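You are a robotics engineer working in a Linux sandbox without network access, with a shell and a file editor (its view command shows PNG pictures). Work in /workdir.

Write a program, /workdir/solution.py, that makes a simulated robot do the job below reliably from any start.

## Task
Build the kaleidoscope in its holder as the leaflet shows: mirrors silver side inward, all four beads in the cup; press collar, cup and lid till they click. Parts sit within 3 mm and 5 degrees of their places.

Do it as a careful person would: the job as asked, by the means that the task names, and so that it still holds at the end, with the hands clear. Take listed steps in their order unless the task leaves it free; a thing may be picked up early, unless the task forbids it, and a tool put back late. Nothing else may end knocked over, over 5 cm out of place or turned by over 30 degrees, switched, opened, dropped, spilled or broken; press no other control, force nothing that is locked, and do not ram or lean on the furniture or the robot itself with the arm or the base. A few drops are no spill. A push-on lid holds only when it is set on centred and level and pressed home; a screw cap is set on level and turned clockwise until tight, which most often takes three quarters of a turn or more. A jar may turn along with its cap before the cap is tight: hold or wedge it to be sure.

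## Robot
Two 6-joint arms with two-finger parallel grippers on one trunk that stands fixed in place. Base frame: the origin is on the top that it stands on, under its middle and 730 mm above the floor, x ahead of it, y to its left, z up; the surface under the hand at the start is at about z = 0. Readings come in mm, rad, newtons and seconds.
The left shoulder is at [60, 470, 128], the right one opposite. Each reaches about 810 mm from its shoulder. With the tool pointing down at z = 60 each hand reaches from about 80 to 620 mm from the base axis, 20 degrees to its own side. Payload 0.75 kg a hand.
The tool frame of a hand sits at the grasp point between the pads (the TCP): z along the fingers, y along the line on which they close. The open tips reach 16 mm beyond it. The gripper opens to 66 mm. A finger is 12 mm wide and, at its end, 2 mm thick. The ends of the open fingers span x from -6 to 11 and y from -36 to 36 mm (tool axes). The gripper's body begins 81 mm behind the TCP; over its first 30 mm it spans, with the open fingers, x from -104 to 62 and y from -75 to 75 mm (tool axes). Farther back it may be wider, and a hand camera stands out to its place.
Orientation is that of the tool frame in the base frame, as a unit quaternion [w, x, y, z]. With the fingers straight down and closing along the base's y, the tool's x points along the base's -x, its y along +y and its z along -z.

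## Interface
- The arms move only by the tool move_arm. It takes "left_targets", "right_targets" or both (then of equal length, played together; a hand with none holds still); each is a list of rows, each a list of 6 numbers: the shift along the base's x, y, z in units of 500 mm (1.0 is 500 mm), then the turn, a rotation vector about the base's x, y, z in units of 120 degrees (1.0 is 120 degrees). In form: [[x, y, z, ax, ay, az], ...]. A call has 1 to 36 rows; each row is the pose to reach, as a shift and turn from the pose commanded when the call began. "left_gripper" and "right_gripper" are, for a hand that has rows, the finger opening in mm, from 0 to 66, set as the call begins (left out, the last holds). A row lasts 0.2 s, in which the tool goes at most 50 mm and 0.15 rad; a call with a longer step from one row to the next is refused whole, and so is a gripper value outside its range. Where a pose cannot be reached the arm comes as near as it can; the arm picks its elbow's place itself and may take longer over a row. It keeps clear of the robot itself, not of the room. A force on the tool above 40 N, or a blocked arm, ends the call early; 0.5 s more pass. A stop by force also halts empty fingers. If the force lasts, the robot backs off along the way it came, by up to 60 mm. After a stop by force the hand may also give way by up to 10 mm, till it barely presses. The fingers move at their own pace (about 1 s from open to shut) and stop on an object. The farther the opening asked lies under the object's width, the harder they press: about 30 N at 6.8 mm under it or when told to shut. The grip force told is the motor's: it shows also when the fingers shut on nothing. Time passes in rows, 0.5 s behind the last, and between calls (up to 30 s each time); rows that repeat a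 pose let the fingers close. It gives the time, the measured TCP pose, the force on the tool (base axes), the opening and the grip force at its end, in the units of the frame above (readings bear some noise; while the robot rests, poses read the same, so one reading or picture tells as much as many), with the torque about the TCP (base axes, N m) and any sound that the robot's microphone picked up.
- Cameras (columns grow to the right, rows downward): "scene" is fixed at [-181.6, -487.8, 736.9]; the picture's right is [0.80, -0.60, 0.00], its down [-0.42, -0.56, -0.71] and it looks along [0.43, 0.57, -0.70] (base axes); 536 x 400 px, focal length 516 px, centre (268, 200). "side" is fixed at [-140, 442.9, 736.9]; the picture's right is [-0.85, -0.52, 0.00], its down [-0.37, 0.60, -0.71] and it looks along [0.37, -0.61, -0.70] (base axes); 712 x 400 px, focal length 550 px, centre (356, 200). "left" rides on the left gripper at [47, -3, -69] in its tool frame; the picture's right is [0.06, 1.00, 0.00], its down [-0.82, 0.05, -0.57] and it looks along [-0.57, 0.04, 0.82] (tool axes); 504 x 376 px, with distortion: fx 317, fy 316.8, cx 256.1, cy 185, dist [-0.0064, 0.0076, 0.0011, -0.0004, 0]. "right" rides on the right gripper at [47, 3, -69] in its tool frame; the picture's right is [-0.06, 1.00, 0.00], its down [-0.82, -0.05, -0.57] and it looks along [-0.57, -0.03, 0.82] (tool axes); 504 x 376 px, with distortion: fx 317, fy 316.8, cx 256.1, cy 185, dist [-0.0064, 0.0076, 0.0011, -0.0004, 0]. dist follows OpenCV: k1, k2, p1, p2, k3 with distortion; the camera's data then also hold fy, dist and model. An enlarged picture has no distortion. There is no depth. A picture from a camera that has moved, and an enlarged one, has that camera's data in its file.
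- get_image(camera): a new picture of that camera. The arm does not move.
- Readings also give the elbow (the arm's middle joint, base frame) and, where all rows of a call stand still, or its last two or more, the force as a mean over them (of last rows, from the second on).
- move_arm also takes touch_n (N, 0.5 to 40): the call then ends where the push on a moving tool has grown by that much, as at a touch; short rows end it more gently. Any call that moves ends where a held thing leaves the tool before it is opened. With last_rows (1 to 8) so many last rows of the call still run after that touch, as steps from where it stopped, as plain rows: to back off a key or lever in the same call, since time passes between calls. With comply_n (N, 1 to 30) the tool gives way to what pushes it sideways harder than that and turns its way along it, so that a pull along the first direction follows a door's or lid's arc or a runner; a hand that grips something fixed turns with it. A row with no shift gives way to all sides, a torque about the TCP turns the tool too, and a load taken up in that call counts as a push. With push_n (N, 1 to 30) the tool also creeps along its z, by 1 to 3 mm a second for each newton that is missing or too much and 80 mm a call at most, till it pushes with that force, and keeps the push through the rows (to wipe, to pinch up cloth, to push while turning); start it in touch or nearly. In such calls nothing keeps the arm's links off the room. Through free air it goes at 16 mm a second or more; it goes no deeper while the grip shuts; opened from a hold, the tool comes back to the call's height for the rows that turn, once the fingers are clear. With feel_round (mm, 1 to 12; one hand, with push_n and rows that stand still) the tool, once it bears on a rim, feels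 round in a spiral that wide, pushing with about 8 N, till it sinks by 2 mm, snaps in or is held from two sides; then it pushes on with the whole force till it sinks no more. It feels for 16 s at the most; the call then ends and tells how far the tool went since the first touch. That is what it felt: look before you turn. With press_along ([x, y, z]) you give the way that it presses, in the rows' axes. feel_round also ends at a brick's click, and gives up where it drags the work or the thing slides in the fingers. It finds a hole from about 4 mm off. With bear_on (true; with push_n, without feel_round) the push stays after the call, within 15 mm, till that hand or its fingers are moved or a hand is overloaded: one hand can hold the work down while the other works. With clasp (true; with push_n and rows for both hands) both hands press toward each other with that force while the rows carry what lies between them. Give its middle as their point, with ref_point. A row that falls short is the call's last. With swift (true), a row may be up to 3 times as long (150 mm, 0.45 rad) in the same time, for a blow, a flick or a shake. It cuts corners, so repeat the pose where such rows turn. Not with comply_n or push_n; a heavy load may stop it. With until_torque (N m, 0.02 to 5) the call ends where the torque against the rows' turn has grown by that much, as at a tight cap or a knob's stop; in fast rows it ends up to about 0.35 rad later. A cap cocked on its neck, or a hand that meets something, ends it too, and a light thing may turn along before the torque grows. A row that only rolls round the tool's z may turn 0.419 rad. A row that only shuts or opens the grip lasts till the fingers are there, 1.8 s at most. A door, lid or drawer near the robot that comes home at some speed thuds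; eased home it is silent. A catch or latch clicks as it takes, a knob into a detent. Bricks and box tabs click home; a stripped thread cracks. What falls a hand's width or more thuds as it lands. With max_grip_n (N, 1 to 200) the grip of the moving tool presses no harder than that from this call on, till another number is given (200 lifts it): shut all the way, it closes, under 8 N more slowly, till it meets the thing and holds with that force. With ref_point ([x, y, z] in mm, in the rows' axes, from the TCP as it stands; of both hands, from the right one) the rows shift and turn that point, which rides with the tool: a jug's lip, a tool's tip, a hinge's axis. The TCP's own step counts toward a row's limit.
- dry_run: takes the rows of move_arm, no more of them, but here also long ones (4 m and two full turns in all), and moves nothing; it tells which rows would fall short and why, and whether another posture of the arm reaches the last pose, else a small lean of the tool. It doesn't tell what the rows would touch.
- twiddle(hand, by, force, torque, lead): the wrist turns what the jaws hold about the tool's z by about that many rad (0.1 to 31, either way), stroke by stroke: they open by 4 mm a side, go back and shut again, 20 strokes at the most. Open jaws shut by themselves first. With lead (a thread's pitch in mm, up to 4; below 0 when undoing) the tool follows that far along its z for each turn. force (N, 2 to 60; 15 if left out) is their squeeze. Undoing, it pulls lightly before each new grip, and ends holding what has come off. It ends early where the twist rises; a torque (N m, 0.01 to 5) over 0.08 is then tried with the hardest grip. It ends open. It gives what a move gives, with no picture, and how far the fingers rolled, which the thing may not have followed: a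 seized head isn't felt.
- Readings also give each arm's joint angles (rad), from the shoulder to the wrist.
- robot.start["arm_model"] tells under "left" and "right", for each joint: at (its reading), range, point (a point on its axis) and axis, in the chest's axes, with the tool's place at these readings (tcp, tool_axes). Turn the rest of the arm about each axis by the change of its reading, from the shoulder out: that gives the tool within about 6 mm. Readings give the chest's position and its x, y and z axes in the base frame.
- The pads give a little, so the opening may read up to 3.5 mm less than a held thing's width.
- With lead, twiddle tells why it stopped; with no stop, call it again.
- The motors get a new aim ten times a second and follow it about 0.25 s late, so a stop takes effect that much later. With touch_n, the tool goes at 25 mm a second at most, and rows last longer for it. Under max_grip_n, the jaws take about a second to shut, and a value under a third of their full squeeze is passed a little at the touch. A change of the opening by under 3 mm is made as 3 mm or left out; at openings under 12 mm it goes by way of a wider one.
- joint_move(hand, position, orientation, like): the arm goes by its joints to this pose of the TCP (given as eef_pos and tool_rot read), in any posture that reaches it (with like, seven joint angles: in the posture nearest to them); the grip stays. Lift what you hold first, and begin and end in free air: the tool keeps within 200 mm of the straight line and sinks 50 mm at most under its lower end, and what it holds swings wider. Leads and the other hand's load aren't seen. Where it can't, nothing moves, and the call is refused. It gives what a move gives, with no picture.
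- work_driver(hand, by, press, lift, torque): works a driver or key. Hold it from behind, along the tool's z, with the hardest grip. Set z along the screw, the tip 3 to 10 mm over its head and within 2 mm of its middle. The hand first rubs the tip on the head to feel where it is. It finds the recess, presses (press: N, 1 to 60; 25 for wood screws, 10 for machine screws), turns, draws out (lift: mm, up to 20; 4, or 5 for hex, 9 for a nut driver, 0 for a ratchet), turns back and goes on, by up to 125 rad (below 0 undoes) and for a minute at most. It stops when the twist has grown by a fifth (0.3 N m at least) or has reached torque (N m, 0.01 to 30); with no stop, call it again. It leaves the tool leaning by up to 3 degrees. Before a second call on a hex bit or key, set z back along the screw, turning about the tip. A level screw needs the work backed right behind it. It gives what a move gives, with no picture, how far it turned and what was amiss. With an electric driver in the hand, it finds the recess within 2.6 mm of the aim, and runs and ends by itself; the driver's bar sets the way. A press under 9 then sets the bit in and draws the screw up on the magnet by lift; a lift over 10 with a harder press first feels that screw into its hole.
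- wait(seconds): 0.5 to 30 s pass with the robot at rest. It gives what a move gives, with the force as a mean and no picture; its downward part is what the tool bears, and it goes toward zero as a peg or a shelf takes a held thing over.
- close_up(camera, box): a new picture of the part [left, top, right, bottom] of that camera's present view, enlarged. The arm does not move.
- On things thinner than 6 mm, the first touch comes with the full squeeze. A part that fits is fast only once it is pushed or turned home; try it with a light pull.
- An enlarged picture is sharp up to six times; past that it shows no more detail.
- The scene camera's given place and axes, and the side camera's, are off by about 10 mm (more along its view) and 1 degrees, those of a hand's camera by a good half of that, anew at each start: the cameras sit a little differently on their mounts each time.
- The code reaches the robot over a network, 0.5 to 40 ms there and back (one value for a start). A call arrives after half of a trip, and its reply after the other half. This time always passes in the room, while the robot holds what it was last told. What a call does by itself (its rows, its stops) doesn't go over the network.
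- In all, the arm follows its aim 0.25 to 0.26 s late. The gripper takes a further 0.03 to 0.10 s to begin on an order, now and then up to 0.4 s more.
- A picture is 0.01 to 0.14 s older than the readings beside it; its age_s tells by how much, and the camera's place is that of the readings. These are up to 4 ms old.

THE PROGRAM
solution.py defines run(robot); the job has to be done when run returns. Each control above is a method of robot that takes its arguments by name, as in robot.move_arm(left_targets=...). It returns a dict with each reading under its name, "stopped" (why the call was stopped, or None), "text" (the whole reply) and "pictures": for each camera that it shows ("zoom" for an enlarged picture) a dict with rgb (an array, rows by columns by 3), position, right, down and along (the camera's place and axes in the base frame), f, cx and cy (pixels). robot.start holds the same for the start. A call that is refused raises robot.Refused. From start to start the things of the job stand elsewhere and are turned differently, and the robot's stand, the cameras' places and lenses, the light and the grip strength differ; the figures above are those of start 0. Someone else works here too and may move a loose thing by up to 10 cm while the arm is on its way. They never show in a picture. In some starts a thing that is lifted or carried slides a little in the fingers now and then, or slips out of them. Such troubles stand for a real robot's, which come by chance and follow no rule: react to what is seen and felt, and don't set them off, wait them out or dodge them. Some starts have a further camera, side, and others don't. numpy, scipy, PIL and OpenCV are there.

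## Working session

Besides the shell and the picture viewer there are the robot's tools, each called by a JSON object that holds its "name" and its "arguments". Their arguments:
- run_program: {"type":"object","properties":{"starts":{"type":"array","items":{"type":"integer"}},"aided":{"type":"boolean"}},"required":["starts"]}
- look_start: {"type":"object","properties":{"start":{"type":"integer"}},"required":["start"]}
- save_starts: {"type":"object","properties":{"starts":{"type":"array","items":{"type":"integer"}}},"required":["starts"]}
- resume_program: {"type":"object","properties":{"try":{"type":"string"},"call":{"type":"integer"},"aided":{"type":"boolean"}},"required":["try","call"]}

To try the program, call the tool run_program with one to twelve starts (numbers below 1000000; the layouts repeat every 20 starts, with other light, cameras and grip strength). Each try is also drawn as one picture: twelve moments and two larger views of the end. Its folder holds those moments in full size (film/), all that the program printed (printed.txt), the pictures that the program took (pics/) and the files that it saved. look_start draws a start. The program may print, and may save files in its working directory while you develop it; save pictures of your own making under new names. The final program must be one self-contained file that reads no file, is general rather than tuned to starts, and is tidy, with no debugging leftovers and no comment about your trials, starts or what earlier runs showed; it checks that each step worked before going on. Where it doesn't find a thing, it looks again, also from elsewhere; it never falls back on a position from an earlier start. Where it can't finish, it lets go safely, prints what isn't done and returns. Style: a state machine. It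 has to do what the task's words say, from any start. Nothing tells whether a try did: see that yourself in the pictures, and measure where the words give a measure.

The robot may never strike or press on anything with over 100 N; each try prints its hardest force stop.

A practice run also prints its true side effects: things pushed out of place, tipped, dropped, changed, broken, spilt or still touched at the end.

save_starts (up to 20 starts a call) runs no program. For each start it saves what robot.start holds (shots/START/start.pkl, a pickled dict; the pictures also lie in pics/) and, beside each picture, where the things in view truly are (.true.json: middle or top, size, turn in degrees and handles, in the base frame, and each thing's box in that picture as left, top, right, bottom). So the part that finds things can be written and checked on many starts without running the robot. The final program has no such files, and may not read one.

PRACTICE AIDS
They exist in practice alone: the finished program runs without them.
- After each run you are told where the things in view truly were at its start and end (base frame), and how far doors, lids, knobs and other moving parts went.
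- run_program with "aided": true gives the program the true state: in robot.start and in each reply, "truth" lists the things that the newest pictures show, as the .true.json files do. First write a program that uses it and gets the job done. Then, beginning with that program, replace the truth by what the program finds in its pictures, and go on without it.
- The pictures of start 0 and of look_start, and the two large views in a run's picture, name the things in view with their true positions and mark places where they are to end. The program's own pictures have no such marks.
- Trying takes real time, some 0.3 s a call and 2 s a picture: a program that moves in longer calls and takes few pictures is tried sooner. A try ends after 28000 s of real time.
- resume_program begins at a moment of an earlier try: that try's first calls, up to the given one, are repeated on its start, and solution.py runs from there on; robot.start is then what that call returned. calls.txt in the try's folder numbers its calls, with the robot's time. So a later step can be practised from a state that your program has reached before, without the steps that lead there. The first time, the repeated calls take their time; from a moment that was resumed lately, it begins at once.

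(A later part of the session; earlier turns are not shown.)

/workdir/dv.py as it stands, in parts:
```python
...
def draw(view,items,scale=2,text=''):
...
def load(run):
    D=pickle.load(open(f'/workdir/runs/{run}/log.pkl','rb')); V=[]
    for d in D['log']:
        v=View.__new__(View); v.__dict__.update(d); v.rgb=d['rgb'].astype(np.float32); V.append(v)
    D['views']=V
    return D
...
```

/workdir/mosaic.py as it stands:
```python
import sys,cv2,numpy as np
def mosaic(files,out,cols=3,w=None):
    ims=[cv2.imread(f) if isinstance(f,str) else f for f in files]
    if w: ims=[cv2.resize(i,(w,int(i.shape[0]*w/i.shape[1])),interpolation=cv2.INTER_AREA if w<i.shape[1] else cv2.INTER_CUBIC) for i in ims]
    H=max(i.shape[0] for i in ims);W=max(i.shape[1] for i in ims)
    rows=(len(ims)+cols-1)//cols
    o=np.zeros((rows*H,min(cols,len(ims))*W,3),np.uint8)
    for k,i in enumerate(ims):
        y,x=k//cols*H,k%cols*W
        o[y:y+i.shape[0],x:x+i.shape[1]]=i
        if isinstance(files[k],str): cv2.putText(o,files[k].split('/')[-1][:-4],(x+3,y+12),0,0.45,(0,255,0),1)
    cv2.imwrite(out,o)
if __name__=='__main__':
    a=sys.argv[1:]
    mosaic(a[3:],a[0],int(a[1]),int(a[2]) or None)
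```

View /workdir/pics/m.png

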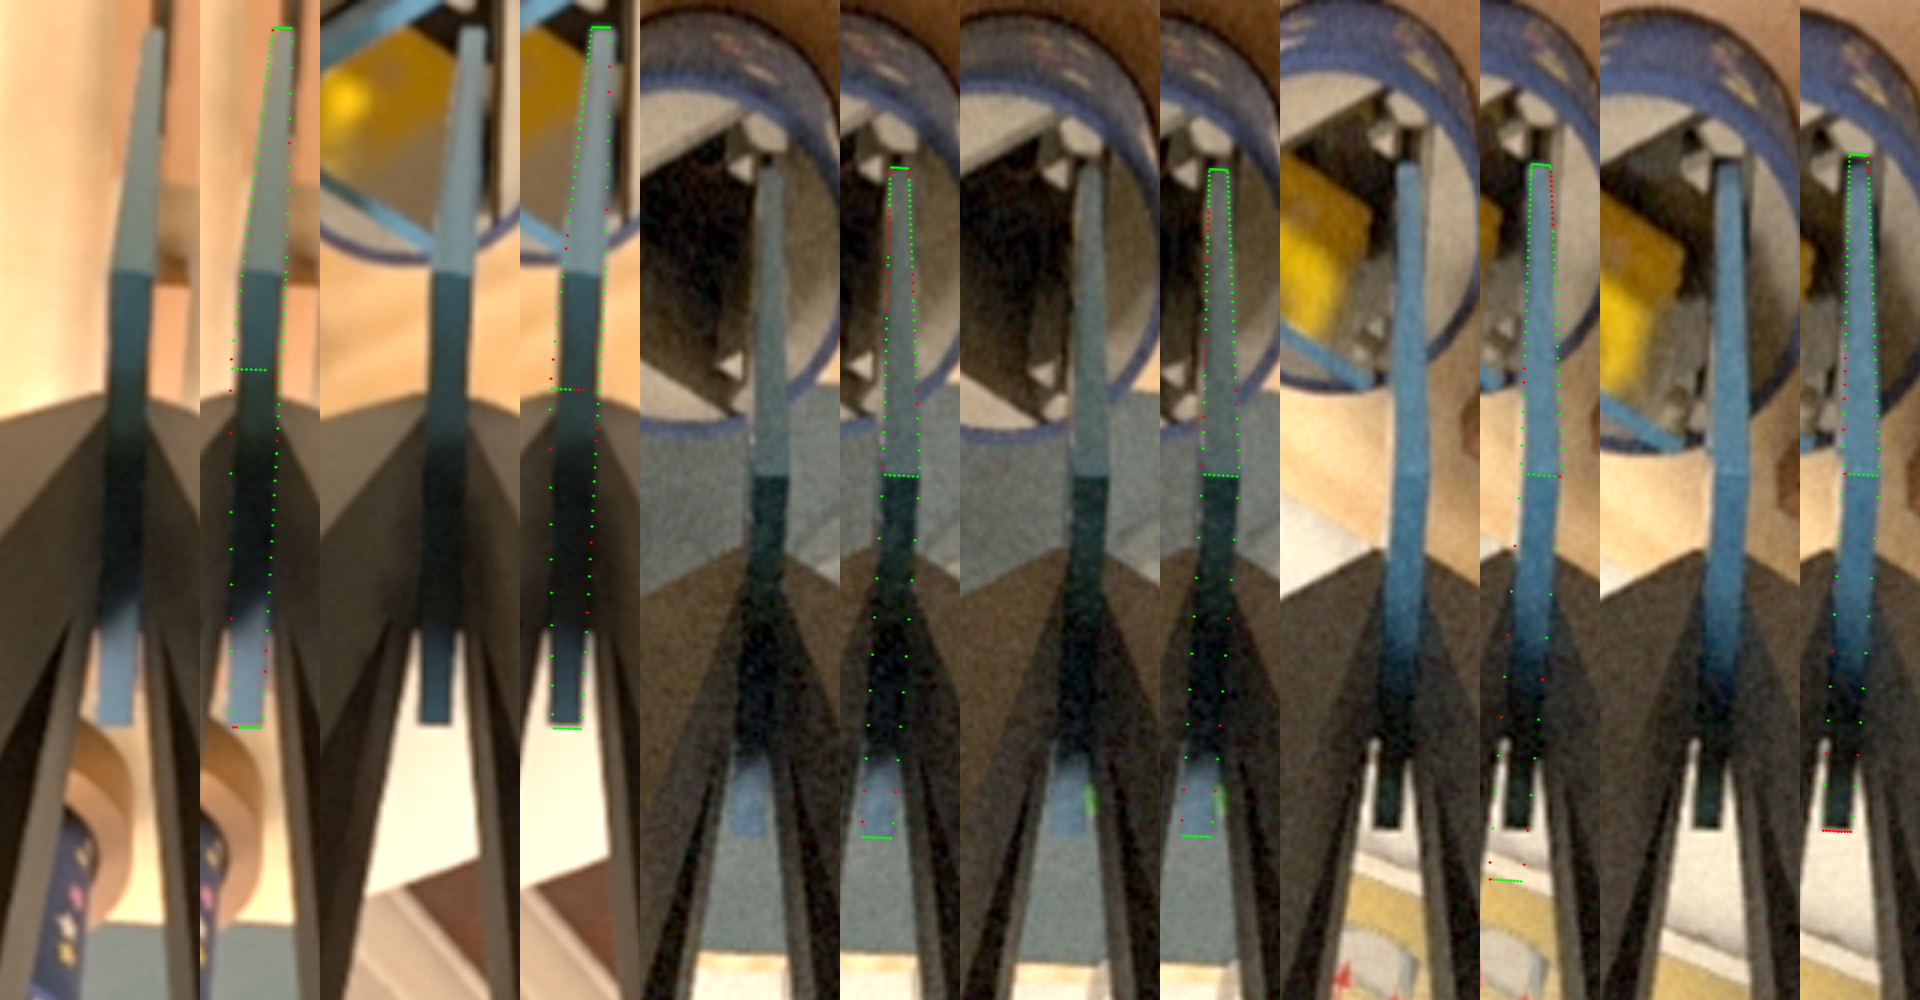

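```bash
cd /workdir && awk '/^carry_over mirror 1/{f=1} f' runs/012_start207/log.txt | sed -n '76,200p' | grep -v 'learn\|^aim\|^insert' | cut -c1-150 | head -48
```

```text
. held [ 0.69 0.61 92.03] z[-0.11 -0.36] yaw 89.6 | true [ -6. 10. 163.] yaw 30.0 tilt 1 est-true [-0.4 0.2 0.2]
. line [ -5.4 10.4 203.9] err [-0.4 -1.1 -1.8] [ 0.2 -0. 0.1] F [ 4. -12. 4.]
. settle 12 [-0.3 -0.7 -1.8] -> [-0.2 -0.7 -1.3]
. held [ 2.43 -0.12 81.13] z[ 1.42 -0.32] yaw 90.8 | true [ -5. 10. 161.] yaw 30.0 tilt 0 est-true [-3.2 -2.5 11.5]
. line [ -2.4 13. 188.9] err [-0.3 -0.3 -1. ] [-0.1 -0.2 -0.1] F [ 4. -12. 3.]
. line [ -2.4 13. 177.9] err [ 0. 0.2 -0.8] [-0.2 -0.2 -0. ] F [ 3. -12. 3.]
. line [ -2.4 13. 146. ] err [-0.4 -0.5 1.1] [ 0. -0. -0.] F [-1. -1. 4.]
. line [ -2.4 13. 111. ] err [-1. -0.7 0.6] [-0.1 0.2 0.2] F [-0. -3. 4.]
. line [ -2.4 13. 101. ] err [-1.1 -2.1 7.6] [-1. -0.1 -0.2] F [-0. -4. 17.]
. line [ -2.4 13. 194.9] err [ 1.3 0.8 -2.2] [ 0.1 -0.1 0.2] F [-0. -0. -4.]
. held [ 3.2 -0.57 81.8 ] z[-1.63 -0.1 ] yaw 92.0 | true [ -1. 13. 151.] yaw 31.0 tilt 1 est-true [-2.9 -2.2 10.4]
. line [ -5.5 11.3 193.8] err [1.4 1.6 0.8] [-0.1 -0.3 -0.1] F [-2. 9. -1.]
. settle 2 [1.8 1.5 0.8] -> [0.1 0.2 0.9]
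. held [ 2.08 -0.64 82.2 ] z[-1.26 -0.04] yaw 92.2 | true [ -4. 13. 153.] yaw 32.0 tilt 2 est-true [-1. -2.3 10.4]
. line [ -6. 11. 190.1] err [ 1.4 -0.8 3.6] [-0.5 -0.2 -0.2] F [ 0. -3. 10.]
. settle 8 [ 1.7 -1.6 3.6] -> [0.2 0.4 3.6]
. line [ -6. 11. 179.1] err [-4.6 -2.9 11. ] [-1.7 -0.3 -0.3] F [-3. -2. 18.]
. line [ -6. 11. 196.1] err [-1.8 0.9 -3.6] [ 0.7 0.2 -0.5] F [-4. 8. -3.]
. held [-10.38 -0.97 83. ] z[4.99 0.2 ] yaw 92.9 | true [ -2. 16. 152.] yaw 32.0 tilt 9 est-true [ 0.2 -1.2 8.3]
. settle 5 [ 8.8 8. -2.2] -> [ 1.7 -0.3 -2.5]
. line [ -8.9 9.1 195.5] err [-0.3 -1. -0.8] [ 0.2 -0.3 -0.3] F [ 5. -12. 6.]
. settle 2 [ 0.1 -0.8 -0.8] -> [-0.2 -0.1 -0.9]
. held [-7.15 -1.43 70.91] z[4.41 0.06] yaw 94.3 | true [ -5. 12. 154.] yaw 33.0 tilt 3 est-true [-0.3 -3.5 20.3]
. line [ -8. 10.4 179.2] err [-0.5 -0.6 13.2] [-1.9 -0.5 -0.1] F [ 2. -6. 14.]
. settle 11 [ 0.1 -3. 13.3] -> [-0.2 0.2 13.5]
. line [ -8. 10.4 168.2] err [-10.1 -6.1 18.1] [-2.9 0.4 -1.1] F [-3. -3. 25.]
. line [ -8. 10.4 185.2] err [-12.2 -5.1 0.3] [-0.6 0.9 -1.5] F [-5. 4. 0.]
. held [-16.69 0.79 69.37] z[ 7.32 -1.42] yaw 94.7 | true [-10. 12. 148.] yaw 33.0 tilt 15 est-true [-3. -2.6 17.4]
. settle 5 [-6.5 1.2 2.6] -> [-4.9 -1.4 2.9]
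. line [-12.8 6.6 182.8] err [-4.4 -0.6 3.9] [-0.6 0.4 -0.8] F [ -1. -10. 10.]
. settle 12 [-4.8 -1.4 3.8] -> [-3.5 -1.2 5.2]
. held [-18.16 3.18 74.25] z[ 0.93 -3.13] yaw 95.3 | true [ -5. 13. 150.] yaw 34.0 tilt 11 est-true [ 1.4 1.1 12. ]
. line [-20.2 1.1 182.5] err [0.7 0.4 2.3] [-0.3 0.3 -0.5] F [-8. 7. 7.]
. line [-20.2 1.1 171.5] err [-2.3 -2.5 10.5] [-1.7 -0.3 -0.8] F [-6. -5. 24.]
. line [-20.2 1.1 188.5] err [-2.5 0.9 -5.9] [ 0.7 0.3 -0.4] F [-7. 5. -1.]
. held [-30.23 1.04 80.29] z[11.47 -1.33] yaw 95.0 | true [-10. 10. 147.] yaw 35.0 tilt 19 est-true [2.1 1. 3.9]
. settle 5 [ 7. 5.8 -10.9] -> [ 8.6 2.5 -10.7]
. line [-17.5 3.2 196.6] err [ 7.5 3.7 -8.1] [ 1.5 -0.3 0.4] F [ 2. -10. 0.]
. settle 12 [ 7.9 6. -7.8] -> [ 4.2 1.3 -8.2]
. held [-26.66 -0.41 71.48] z[ 9.68 -0.8 ] yaw 95.9 | true [ -7. 9. 151.] yaw 36.0 tilt 10 est-true [ 2.6 0.9 13.1]
. line [-18.2 3. 182.8] err [ 0.8 -0.4 3.4] [-0.5 -0.2 0.2] F [-1. -2. 14.]
. settle 3 [ 1.1 -1.1 3.4] -> [ 0.2 -0.1 3.2]
. line [-18.2 3. 171.8] err [-9. -6.2 7.6] [-1.4 0.3 -0.8] F [-3. -5. 19.]
. line [-18.2 3. 188.8] err [-6.7 -3.1 -7.1] [ 0.7 0.4 -1.6] F [-6. 5. -2.]
. held [-24.68 1.46 62.39] z[10.43 -2.12] yaw 95.5 | true [-11. 9. 147.] yaw 34.0 tilt 18 est-true [-2.9 -1.9 20.1]
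. settle 5 [-8.5 -1.2 4.2] -> [-5.7 -2.6 4.6]
. line [-16.9 3.4 177.8] err [-6.3 -1.9 4.8] [-0.5 0. -1.1] F [-1. -8. 12.]
. settle 12 [-6.3 -2.7 4.8] -> [-5.1 -1.9 6.1]
```

```bash
cd /workdir && awk '/^approach lid/{f=1} f' runs/012_start202/log.txt | grep -v 'learn' | cut -c1-150 | head -70; grep seated runs/012_start202/log.txt | tail -5 | cut -c1-150
```

```text
approach lid right t=506 n=366
. grip 66.0 -> 65.6 0.0
. line [ 25.3 -184.3 84.1] err [0.7 1. 0.4] [-0.1 0. -0.1] F [0. 2. 4.]
. again lid [ 25.2 -183.42 12.06] z[-0.18 0.01] yaw -0.0 
. line [ 25.1 -183.4 38.1] err [1.5 1. 0.2] [ 0. -0.1 -0.2] F [0. 2. 3.]
. again lid None 
. find lid None
choose lid right t=557 n=370
look_around lid right t=557 n=370
. line [ 26.5 -182.1 191.9] err [-0.9 -0.7 0.9] [-0.3 0.4 0.2] F [ 0. 0. -5.]
. grip 66 -> 65.6 0.0
. grip 66 -> 65.6 0.0
find_parts lid left t=598 n=384
. find lid [ 43.5 -110.38 12. ] z[-0.04 -0.14] yaw -0.0
choose lid left t=598 n=384
approach lid right t=581 n=385
. grip 66.0 -> 65.6 0.0
. line [ 43.4 -110.6 84. ] err [-0.3 0.4 0.8] [ 0.3 -0.2 -0.1] F [1. 2. 4.]
. again lid [ 43.48 -110.7 11.98] z[-0.02 -0.09] yaw -0.0 
. line [ 43.5 -110.7 38. ] err [0.3 0.5 0.5] [ 0.2 0.2 -0.1] F [0. 2. 3.]
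. again lid [ 43.5 -110.7 12.08] z[ 0.01 -0.09] yaw 0.0 
take lid right t=613 n=389
. line [ 43.5 -110.7 29.1] err [0.1 0.7 0.7] [0.2 0. 0. ] F [1. 2. 4.]
. line [ 43.5 -110.7 16.6] err [0.6 0.6 0.6] [ 0.2 -0.1 0.1] F [1. 1. 3.]
. settle 1 [0.6 0.6 2.6] -> [-0.1 -0.5 1.6]
. line [ 43.4 -111.2 14.6] err [ 0.5 -0.3 0. ] [-0.1 -0.1 0. ] F [0. 0. 3.]
. grip 0 -> 55.6 32.5
. line [ 43.9 -111.5 29.2] err [-0.9 -1.7 -3. ] [-0.6 0.2 -0.4] F [-0. 1. -6.]
carry_over lid right t=620 n=395
. line [ 43. -113.3 191.9] err [ 1.7 0.1 -0.8] [-0.3 0. 0.3] F [-0. -1. -7.]
. held [-0.78 -0.08 2.04] z[0.23 0.06] yaw -109.8 
. line [ 0.7 -0.3 164. ] err [-0.1 0.6 -4.1] [-0.2 -0. -0.2] F [ 5. 22. 5.]
aim lid right t=629 n=398
. held [-0.83 -0.08 2.02] z[ 0.35 -0. ] yaw -109.8 
. line [ 0.7 -0.4 160. ] err [ 0.3 1.1 -1.1] [-0.1 0.3 -0.1] F [ 4. 20. 4.]
. settle 1 [ 0.3 1.1 -1.1] -> [-0.1 -0.3 -1.3]
. held [-0.82 -0.06 1.98] z[0.34 0.01] yaw -109.8 
. line [ 0.7 -0.3 156. ] err [ 0.4 1.3 -1.8] [0.2 0.1 0. ] F [ 3. 13. 1.]
. settle 3 [ 0.4 1.3 -1.8] -> [-0. 0.2 -1.3]
insert lid right t=636 n=404
. line [ 0.7 -0.3 145. ] err [-0. 0.6 -0.3] [ 0.3 0.1 -0.1] F [ 4. 20. 4.]
press lid right t=637 n=405
. push 9 F [ 3. 16. 10.] tip [ 0.94 0.05 144.18] z[0.61 1.77] yaw -20.0 w 55.6
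. ! snap None F [ 2. 11. 16.] w 55.6
. push 14 F [ 2. 11. 16.] tip [ 1.13 -0.77 143.6 ] z[0.86 2.67] yaw -20.2 w 55.6
. push 1 F [-2. -5. 5.] tip [ 0.5 -1.85 143.52] z[0.56 1.96] yaw -20.2 w 55.6
release lid right t=643 n=408
. grip 66 -> 65.6 0.2
. line [ 1.2 -1.8 166. ] err [ -1.1 -2.7 -23.2] [-0.7 0.3 -0. ] F [ -2. -10. -7.]
check lid right t=648 n=411
. ! thud None F [ -5. -16. -8.] w 65.6
. line [ 10.8 -5.4 192. ] err [-0.7 -0.4 3.5] [ 0.2 -0.1 0.2] F [ -5. -16. -8.]
. grip 66 -> 65.6 0.1
. seated lid None  
. seated purple [ -9.07 -6.97 123.9 ] z[0. 0.] yaw 0.0  
. seated red [ 11.43 -3.17 123.9 ] z[0. 0.] yaw 0.0  
. seated green None  
. seated orange [ 2.2 -7.84 133.9 ] z[0. 0.] yaw 0.0  
. seated lid None  
```

```bash
cd /workdir && for s in 204 205 208; do awk '/^insert (collar|cup|lid)/{f=1} /^check/{f=0} f' runs/012_start$s/log.txt | grep -v 'grip\|^press\|^release' | cut -c1-110; done | head -90
```

```text
insert collar left t=275 n=181
. line [ -0.2 0.2 114.7] err [ 0.2 0.2 -0.5] [-0.1 -0.1 0.1] F [ 0. -2. 2.]
. push 9 F [ 0. -1. 11.] tip [ 0.32 -0.84 113.79] z[-5.8 10.02] yaw 120.1 w 55.9
. push 14 F [ 1. -4. 16.] tip [ 0.56 -1.45 113.35] z[-5.71 9.73] yaw 120.1 w 55.9
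. push 18 F [ 1. -5. 20.] tip [ 0.59 -1.75 112.97] z[-5.59 9.31] yaw 120.1 w 55.9
. ! snap None F [ 0. -2. 23.] w 55.7
. push 22 F [ 0. -2. 23.] tip [ 0.62 -2.48 111.05] z[-5.61 8.98] yaw 119.8 w 55.7
. push 1 F [-2. 7. 6.] tip [ -0.48 -0.34 110.7 ] z[-5.94 10.06] yaw 119.8 w 55.7
. line [ 0.2 0.6 142. ] err [ 0.6 -0. -6.5] [ 0.3 -0.1 0.1] F [ 0. -2. -4.]
insert cup left t=327 n=211
. line [ -0. 0.5 138.4] err [-0.4 -0. 0.7] [-0. -0.1 -0.1] F [ 2. -11. 1.]
. push 9 F [ 1. -7. 9.] tip [ -0.49 -0.49 138.01] z[ 0.75 -1.6 ] yaw 90.0 w 48.3
. push 14 F [ 1. -4. 15.] tip [ -0.01 -1.63 137.68] z[ 1.01 -2.57] yaw 89.9 w 48.3
. ! snap None F [ 0. -2. 19.] w 48.3
. push 18 F [ 0. -2. 19.] tip [ 0.12 -3.05 136.65] z[ 1.15 -3.33] yaw 90.3 w 48.3
. push 1 F [-1. 5. 5.] tip [ 0.64 0.42 136.12] z[ 1.01 -2.14] yaw 90.0 w 48.3
. line [ 0.6 0.5 162. ] err [ -0.4 -0.6 -12.8] [0.3 0.2 0. ] F [ 0. -2. -4.]
insert collar left t=284 n=188
. line [ 0.2 -2.1 122. ] err [ 0.4 -0.9 1.6] [-0.2 -0.2 -0.1] F [ 0. -1. 3.]
. push 9 F [ 0. -1. 11.] tip [ 0.66 -4.5 121.24] z[-3.75 1.16] yaw 99.5 w 54.8
. push 14 F [ 1. -3. 17.] tip [ 0.62 -4.97 121.07] z[-3.75 0.83] yaw 99.6 w 54.8
. push 18 F [ 1. -2. 20.] tip [ 0.58 -5.26 121.1 ] z[-3.62 0.41] yaw 99.6 w 54.8
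. ! snap None F [ 1. -1. 24.] w 54.5
. push 22 F [ 1. -1. 24.] tip [ 1.73 -7.08 119.99] z[-3.46 -0.16] yaw 100.0 w 54.5
. push 1 F [-1. 6. 7.] tip [ 2.13 -2.56 119.79] z[-3.66 1.35] yaw 99.6 w 54.5
. line [ 1. -2.8 142. ] err [-0.4 1.3 -6. ] [ 0.3 0.1 -0.2] F [-0. -2. -5.]
insert cup right t=341 n=218
. line [ 1.3 -0.3 138.8] err [-0.1 0.3 -0.7] [-0.1 0. -0.2] F [ 2. 17. 2.]
. push 9 F [ 2. 12. 9.] tip [ 1.72 0.08 137.79] z[12.22 -0.87] yaw -10.1 w 47.8
. push 14 F [ 1. 7. 15.] tip [ 1.82 0.31 137.22] z[12.54 0.06] yaw -10.1 w 47.8
. push 18 F [ 0. 3. 20.] tip [ 1.85 0.26 137.29] z[12.73 0.74] yaw -10.2 w 47.8
. push 22 F [-1. 1. 25.] tip [ 2.06 1.09 136.96] z[12.89 1.18] yaw -10.2 w 47.8
. push 26 F [-1. 1. 29.] tip [ 2.32 2.11 136.67] z[13.12 1.57] yaw -10.2 w 47.8
. ! snap None F [-1. 1. 32.] w 48.1
. push 30 F [-1. 1. 32.] tip [ 2.81 2.11 134.05] z[13.35 1.77] yaw -10.0 w 48.1
. push 1 F [-1. -8. 9.] tip [ 2.24 0.72 133.5 ] z[12.75 0.09] yaw -10.5 w 47.8
. line [ 2.4 1. 162. ] err [ 0.5 0.4 -20. ] [ 0.4 -0.1 0. ] F [ -2. -12. -4.]
insert lid right t=610 n=389
. line [ -0.2 0.7 146.5] err [0.2 1. 2.2] [ 0.4 -0.1 -0.3] F [ 4. 18. 4.]
. push 9 F [ 4. 13. 9.] tip [ -0.16 2.07 147.07] z[-0.07 4.16] yaw -90.3 w 55.1
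. ! snap None F [ 2. 8. 15.] w 55.4
. push 14 F [ 2. 8. 15.] tip [ -1.24 2.51 146.1 ] z[0.13 5.02] yaw -90.3 w 55.4
. push 1 F [-1. -5. 6.] tip [ -0.87 1.96 146.33] z[0.01 4.6 ] yaw -90.4 w 55.4
. line [ -1. 2. 166.] err [ 0.3 -0.6 -17.7] [-0.2 -0.1 0. ] F [ -2. -11. -4.]
insert collar left t=251 n=149
. line [ -0.3 0.5 112.6] err [-0.3 -0.3 1.7] [-0.3 -0.1 0.1] F [ 1. -1. 3.]
. push 9 F [ 1. -1. 11.] tip [ -0.13 -0.54 111.45] z[ 0.65 -1.21] yaw 120.2 w 54.0
. push 14 F [ 1. -1. 16.] tip [ -0.05 -0.63 111.17] z[ 0.73 -1.47] yaw 120.2 w 54.0
. push 18 F [ 0. -0. 20.] tip [ 0.24 -1.24 111.14] z[ 0.82 -1.79] yaw 120.2 w 54.0
. ! snap None F [-0. 0. 24.] w 54.0
. push 22 F [-0. 0. 24.] tip [ 0.87 -2.31 110.26] z[ 0.96 -2.24] yaw 120.3 w 54.0
. push 1 F [-2. 5. 5.] tip [ 0.01 -0.03 110.31] z[ 0.65 -1.13] yaw 120.2 w 54.0
. line [ -0.1 -0.4 142. ] err [-0.2 0. -3.6] [0.3 0.1 0. ] F [-0. -2. -5.]
insert cup right t=313 n=187
. line [ -0.1 0.8 138.6] err [-0.1 1.3 -0.3] [ 0.1 -0. 0.1] F [ 3. 17. 3.]
. push 9 F [ 2. 10. 9.] tip [ -0.23 2.5 138.19] z[-0.1 7.66] yaw -90.0 w 48.8
. push 14 F [ 1. 6. 15.] tip [ -0.13 4.65 137.98] z[0.09 8.91] yaw -90.1 w 48.8
. ! snap None F [ 1. 4. 20.] w 48.8
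. push 18 F [ 1. 4. 20.] tip [ -0.32 6.18 137.23] z[0.2 9.84] yaw -90.0 w 48.8
. push 1 F [-2. -8. 7.] tip [ -0.08 2.85 136.28] z[-0.12 8.42] yaw -90.1 w 48.8
. line [ 0.6 2.8 162. ] err [ 0.4 0.4 -22.3] [-0.1 0. 0. ] F [-2. -9. -3.]
insert lid right t=601 n=375
. line [ -0.1 -1.6 145.3] err [ 0.6 -0.1 0.8] [ 0.1 -0.3 -0.1] F [ 4. 19. 3.]
. push 9 F [ 3. 14. 9.] tip [ 0.66 -0.08 145. ] z[0.49 1.59] yaw -89.7 w 55.3
. ! snap None F [ 1. 10. 15.] w 55.3
. push 14 F [ 1. 10. 15.] tip [ -0.63 0.93 144.12] z[0.62 2.72] yaw -89.5 w 55.3
. push 1 F [-1. -5. 5.] tip [ -0.73 -0.39 144.11] z[0.5 2.13] yaw -89.5 w 55.5
. line [ -0.5 -0.4 166. ] err [ 0.7 -1.4 -20.8] [-0.2 -0.1 0. ] F [-2. -9. -5.]
```

```bash
cd /workdir && awk '/^take collar/{f=1} f' runs/012_start200/log.txt | head -22 | cut -c1-330; echo; awk '/^approach green/{f=1} f' runs/012_start206/log.txt | grep -v learn | head -24 | cut -c1-130; cat > dev/t5.py <<'E'
from dv import *
ims=[]
V=load('012_start200')['views']; k0=[k for k,v in enumerate(V) if v.state=='look_around'][0]
for k in (k0-1,k0,k0+1): ims.append(draw(V[k],[],1.2,f'200 {k} {V[k].state}'))
print([t for t in V[k0].truth if 'collar' in t['name']])
V=load('012_start204')['views']; ims.append(draw(V[-1],[],1.2,'204'))
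V=load('012_start202')['views']; ks=[k for k,v in enumerate(V) if v.state=='check']; ims+= [draw(V[k],[],1.2,f'202 {k}') for k in ks[-3:-1]]
mosaic(ims,'pics/m.png',3)
E
python3 - < dev/t5.py
```

```text
take collar left t=238 n=153
. line [103.6 92.6 46.8] err [ 0.6 0.7 -0. ] [-0.1 -0.2 0.2] F [ 1. -2. 4.]
. settle 1 [ 7.9 0.8 22.8] -> [ 7.6 0.7 22.7]
. line [97. 92.5 25.8] err [ 0.9 -1.6 1.4] [-0.2 -0.4 -0.1] F [ 2. -2. 4.]
. settle 1 [ 1.5 -1.6 3.3] -> [ 0.5 -0.1 2.9]
. line [96. 92.4 24. ] err [0.5 0.6 0.8] [0.2 0.2 0. ] F [-0. -0. 4.]
. grip 0 -> 54.9 31.2
. line [100.8 93. 39.1] err [-0.2 2. -2.6] [0.5 0.3 0.1] F [-1. -1. -6.]
carry_over collar left t=246 n=160
. ! None stopped in row 5 (left hand): the held thing left the tool; the commanded pose is now the measured one F [-2. 2. -2.] w 0.0
recover collar left t=248 n=161
. line [100.4 94.4 168.3] err [ 0.7 -0.7 2.8] [-0.1 -0.1 0.2] F [-3. 4. -5.]
carry_over collar left t=250 n=163
. learn v30 (194, 0.82) [-0.7 -0.2 -0.3] [-0. -0.1 0.1]
. held None | true [122. 44. 29.] tilt 90;
look_around collar left t=250 n=163
. grip 66 -> 65.9 0.0
. learn v31 (555, 0.86) [-0.4 0. -0.1] [-0. -0.1 0. ]
. learn v32 (381, 0.76) [-0. 0.1 -0.3] [-0. 0. -0.1]
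. learn v33 (257, 0.96) [-0. -0.2 0.2] [-0. 0. 0.]
. learn v34 (407, 0.87) [-0.3 0.2 -0.4] [-0.1 -0.1 0. ]
. learn v35 (346, 0.88) [-0.1 0.3 -0.3] [-0. -0.1 -0. ]

approach green right t=32 n=266
. grip 26.0 -> 25.9 0.1
. line [-107.3 -222.1 87. ] err [ 0.6 0.2 -0.4] [0.1 0. 0.3] F [0. 1. 4.]
. again green [-106.95 -220.8 12. ] z[0. 0.] yaw 0.0 | true [-107. -221. 20.] yaw 13.0 tilt 0 est-true [ 0. 0.2 -0.5]
. line [-107. -220.8 41. ] err [ 0.5 -1.1 -0.6] [-0.2 -0. -0.3] F [-0. 2. 3.]
. again green [-106.74 -220.95 12. ] z[0. 0.] yaw 0.0 | true [-107. -221. 20.] yaw 13.0 tilt 0 est-true [ 0.3 0. -0.5]
take green right t=432 n=270
. line [-106.7 -221. 32. ] err [ 0.6 -0.7 -0.4] [-0.2 -0.2 -0. ] F [-1. 1. 4.]
. settle 7 [ 0.6 -0.7 16.6] -> [-0.3 -0.5 14.6]
. line [-106.7 -221. 17. ] err [-1. 1.3 0.3] [ 0.4 -0.1 -0.1] F [1. 1. 4.]
. settle 4 [-1. 1.3 2.3] -> [0.5 0.6 0.2]
. grip 0 -> 14.1 32.9
. line [-105.9 -220.2 30.3] err [-0.3 -0.6 1.9] [ 0.3 -0.1 -0.1] F [ 1. 1. -6.]
carry_over green right t=447 n=285
. line [-106.3 -220.8 190.4] err [1.2 1. 3.8] [ 0.3 -0.1 -0.2] F [-1. 1. -5.]
. held [0.8 0. 3.25] z[-0.04 0.38] yaw 179.8 | true [-105. -220. 198.] yaw 14.0 tilt 1 est-true [-1.2 0.4 2.1]
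recover green right t=450 n=286
. line [-105.4 -219.6 215.9] err [-0.1 -0. 2.4] [ 0.4 -0. 0. ] F [ 1. 0. -5.]
carry_over green right t=452 n=288
. held [0.8 0. 3.25] z[-0.04 0.38] yaw 179.8 | true [-105. -219. 221.] yaw 14.0 tilt 1 est-true [-1.1 -0.3 1.8]
recover green right t=452 n=288
. line [-105.3 -219.3 238.6] err [ 0.1 -0.8 0.5] [ 0.1 -0. -0. ] F [-0. 1. -6.]
carry_over green right t=453 n=290
. held [0.8 0. 3.25] z[-0.04 0.38] yaw 179.8 | true [-105. -220. 242.] yaw 14.0 tilt 1 est-true [-0.9 0.1 1.8]
[{'name': 'tube collar', 'centre': [305.0, 34.0, 29.0], 'size': [57.0, 57.0, 36.0], 'yaw': -166.0, 'tilt': 90, 'foot_top_z': [-4.0, 61.0]}]
```

View /workdir/pics/m.png

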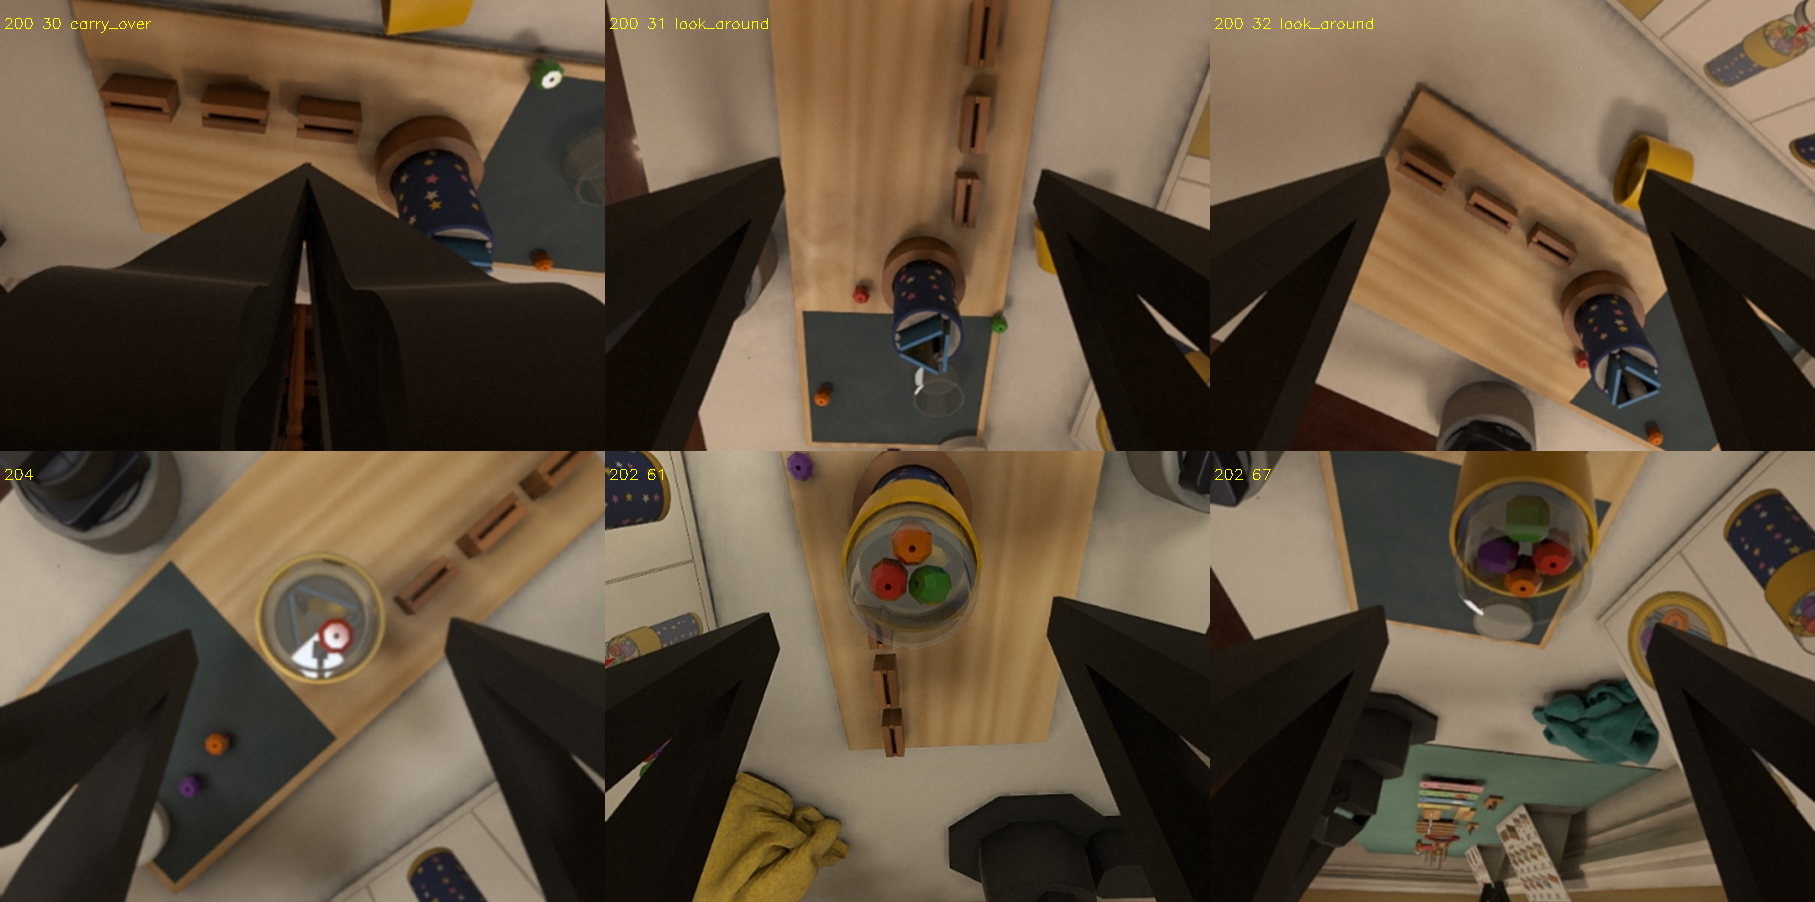

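```bash
cd /workdir && for s in 200 202 204 205 206 208; do echo "== $s"; awk '/^carry_over/{p=$2 $3} /held/{if(p!~/^(red|green|orange|purple)/) printf "%s %s\n", p, $0}' runs/012_start$s/log.txt | sed 's/\. held//; s/| true.*tilt/T/; s/yaw [-0-9.]*//; s/left\|right//' | awk '{k=$1; $1=""; a[k]=a[k] " |" $0; if(!(k in o)){o[k]=++n; name[n]=k}} END{for(i=1;i<=n;i++) print name[i], a[name[i]]}' | sed 's/est-true//g; s/\[ /[/g; s/ \]/]/g' | cut -c1-330; done
```

```text
== 200
mirror1  | [-0.43 0.19 91.72] z[0.17 -0.17] T 0  [0. 0.8 2.2] | [-0.38 -0.09 91.43] z[0.22 -0.08] T 0  [-0.1 0.4 1.9] | [-0.64 -0.15 91.67] z[0.32 0.03] T 0  [0.1 -0.5 2.2]
mirror2  | [1.66 0.2 91.27] z[-0.32 -0.08] T 0  [-0.4 0.4 1.5] | [1.69 0.07 90.98] z[-0.39 -0.06] T 1  [-0.2 0.7 1.7] | [1.72 0.18 90.87] z[-0.41 -0.1] T 1  [-1. 0.6 1.7]
mirror3  | [2.54 0.1 91.29] z[-0.46 -0.02] T 0  [-0.3 2.7 2.5] | [2.55 0.15 91.03] z[-0.37 -0.09] T 1  [-0.6 1. 0.9] | [2.28 0.49 91.06] z[-0.23 -0.29] T 1  [-1.3 0.8 0.5]
collar  | . ! None stopped in row 5 (left hand): the held thing left the tool; the commanded pose is now the measured one F [-2. 2. -2.] w 0.0 | None T 90;
== 202
mirror1  | [-0.02 0.36 92.42] z[-0.04 -0.22] | [-0.04 0. 92.58] z[-0.05 0.] | [-0.07 0.27 92.62] z[-0.06 -0.16]
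mirror2  | [1.06 0.21 91.] z[-0.29 -0.12] | [1.49 -0.1 88.68] z[-0.14 -0.03] | [1.63 -0.27 88.37] z[-0.17 -0.03]
mirror3  | [0.33 0.34 91.42] z[-0.06 -0.21] | [0.33 0. 91.41] z[-0.08 -0.01] | [0.28 0.07 91.49] z[-0.09 -0.04] | [0.31 -0.01 91.5] z[-0.1 0.01] | [0.19 0.22 91.49] z[-0.03 -0.13] | [0.32 0.07 91.46] z[-0.09 -0.05] | [0.23 0.14 91.45] z[-0.03 -0.08]
collar  | [-2.85 0.15 17.39] z[5.49 -0.29] | [-2.69 0.06 17.33] z[5.26 -0.04] | [-2.67 0.09 17.36] z[5.3 -0.14]
cup  | [0.56 -0.03 14.65] z[-0.25 0.2] | [0.67 0.02 14.58] z[-0.35 0.18] | [0.75 -0.02 14.58] z[-0.51 0.29]
lid  | [-0.78 -0.08 2.04] z[0.23 0.06] | [-0.83 -0.08 2.02] z[0.35 -0.] | [-0.82 -0.06 1.98] z[0.34 0.01]
== 204
mirror1  | [0.53 0.01 90.95] z[-0.16 -0.08] | [0.59 -0.36 92.65] z[-0.14 0.1] | [0.2 0.15 93.01] z[-0.03 -0.13]
mirror2  | [0.69 0.14 91.96] z[0.06 0.02] | [0.58 -0.43 91.48] z[0.08 0.13] | [1.08 -0.46 91.] z[-0.08 0.12]
mirror3  | [-1.23 0.12 89.85] z[0.32 0.02] | [-1.11 0.01 90.02] z[0.13 0.1] | [-9.31 2.45 92.45] z[4. -1.09] | [7.74 0.1 87.92] z[-5.4 0.06] | [7.67 0.11 88.06] z[-5.41 0.04]
collar  | [-3.92 0.09 17.19] z[12.09 -0.02] | [-4.04 0.08 17.32] z[12.32 0.08] | [-4.1 0.08 17.35] z[12.41 0.12]
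cup  | [-0.62 0.11 15.5] z[-0.08 0.25] | [-0.62 0.06 15.57] z[-0.03 0.22] | [-0.43 -0.09 15.44] z[-0.3 0.45]
== 205
mirror1  | [0.01 -0.11 91.71] z[0.12 0.01] T 0  [-0.5 0.9 2.3] | [-0.8 0.16 91.67] z[0.53 -0.18] T 0  [0.1 -0.5 1.3] | [1.24 -0.37 91.4] z[-0.52 0.11] T 0  [-0.7 0.1 1.3]
mirror2  | [1.02 -0.2 92.12] z[-0.47 0.05] T 0  [-0.9 1.4 2.] | [0.91 0.21 92.44] z[-0.62 0.01] T 1  [0. 0.7 0.8] | [0.99 0.17 92.51] z[-0.67 0.06] T 1  [-0.2 0.8 0.5] | [1.14 0.34 92.48] z[-0.74 -0.04] T 1  [-0.6 1.3 1.] | [1.13 0.2 92.43] z[-0.74 0.03] T 1  [-0.8 1.5 0.6]
mirror3  | [0.65 0.16 90.5] z[-0.04 -0.01] T 0  [-0.4 0.6 1.4] | [0.69 0.16 90.73] z[-0.21 0.01] T 0  [-0.9 0.5 1.2] | [0.31 0.19 90.87] z[-0.04 0.01] T 1  [-0.8 1. 0.8]
collar  | [0.88 1.66 25.04] z[2.74 -3.6] T 14  [-1.6 0.4 2.] | [0.94 1.77 25.02] z[2.64 -3.7] T 0  [-0.6 0.2 1.5] | [0.91 1.79 25.08] z[2.69 -3.73] T 1  [-0.6 0.1 1.1]
cup  | [-4.55 -0.22 15.14] z[11.78 0.31] T 26  [0.9 0. -0.1] | [-4.51 -0.17 15.14] z[11.72 0.22] T 0  [-0.1 0.3 0.4] | [-4.58 -0.17 15.14] z[11.85 0.32] T 0  [0.1 -0.3 1.3]
lid  | [0.48 -0.17 2.57] z[0.24 0.04] T 0  [-0.3 -0.9 0.2] | [0.82 -0.25 3.41] z[-2.26 0.61] T 3  [0.5 0. 0.6] | [0.8 -0.25 3.44] z[-2.24 0.58] T 1  [0.2 0.8 1.]
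== 206
mirror1  | [0.34 0.38 90.85] z[-0.04 -0.21] T 0  [0.7 -0.1 1.8] | [0.33 0.5 90.9] z[-0.04 -0.29] T 0  [-0.3 -0. 1.5] | [0.13 0.6 90.64] z[0.1 -0.5] T 0  [0.6 -0.7 2.4] | [0.05 0.54 90.48] z[0.17 -0.43] T 1  [-0.3 0.2 2.3] | [0.29 0.57 90.79] z[-0.02 -0.44] T 0  [-0.5 -0.2 2.1]
mirror2  | [1.76 0.73 90.5] z[-0.47 -0.44] T 0  [0.8 0.9 2.2] | [1.63 0.48 90.48] z[-0.54 -0.25] T 0  [0.6 1.5 1.9] | [1.66 0.52 91.14] z[-0.62 -0.28] T 0  [0.1 1.5 1.]
mirror3  | [-1.23 0.35 92.46] z[0.45 -0.21] T 0  [-0.9 0.3 1.5] | [-1.14 0.22 92.53] z[0.41 -0.11] T 0  [0.4 1.1 1.2] | [-1.39 0.26 92.78] z[0.47 -0.15] T 1  [0.2 1.5 0.8]
collar  | [-0.51 0. 16.33] z[0.05 0.01] T 0  [-0.4 1.2 0.5] | [-0.31 -0.02 16.3] z[-0.26 0.07] T 0  [-0.4 -0.3 1.3] | [-0.36 -0.01 16.34] z[-0.11 0.04] T 0  [-0.4 0.2 0.6]
cup  | [-5.31 -0.18 15.02] z[11.1 0.35] T 23  [0.5 0.6 -0.1] | [-5.45 -0.22 15.1] z[11.31 0.45] T 0  [-0.4 -1. 1.3] | [-5.28 -0.18 15.06] z[10.95 0.38] T 0  [-0.4 -0.7 1.6]
== 208
mirror1  | [0.97 0.12 90.16] z[-0.18 -0.1] T 1  [-0.3 0.7 1.7] | [1.05 0.02 90.25] z[-0.28 -0.04] T 0  [-0.4 0.3 2.] | [0.91 0.23 90.35] z[-0.22 -0.14] T 0  [-0.1 -0.1 1.6]
mirror2  | [0.54 -0.11 91.15] z[-0.04 0.06] T 0  [-0.1 1.4 1.2] | [1.07 -0.16 90.63] z[0.43 -0.1] T 1  [-0.3 0.5 6.1] | [1.19 -0.43 89.72] z[0.57 0.01] T 1  [-0.7 -0.1 6.6]
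mirror3  | [-1.07 0.29 90.92] z[0.15 -0.17] T 0  [-0.7 0.1 0.2] | [-1.02 0.13 91.13] z[-0.04 -0.06] T 0  [-1. 0.6 0.8] | [-1.01 0.01 91.18] z[-0.05 0.03] T 0  [-0.8 0.9 0.6]
collar  | [-0.59 0.02 15.71] z[-0.36 0.05] T 0  [-2.1 0.1 2.2] | [-0.41 -0.04 15.64] z[-0.53 0.17] T 0  [-0.1 -0.4 0.8] | [-0.42 -0. 15.68] z[-0.56 0.11] T 0  [-0.5 -0.5 0.8]
cup  | [2.38 -0.24 15.52] z[-6. 0.49] T 0  [0.2 -1. 0.5] | [2.53 -0.16 15.38] z[-6.1 0.42] T 0  [0.4 -1. 1.1] | [2.47 -0.17 15.43] z[-6.04 0.39] T 1  [0.3 -0.7 1.2]
lid  | [0.58 -0.02 1.79] z[0.21 -0.19] T 0  [0.8 -0.8 0.2] | [-1.54 -0.16 2.2] z[0.27 0.17] T 1  [-0.3 0.1 1.] | [-1.59 -0.14 2.3] z[0.39 0.16] T 0  [0. 0. 0.6]
```

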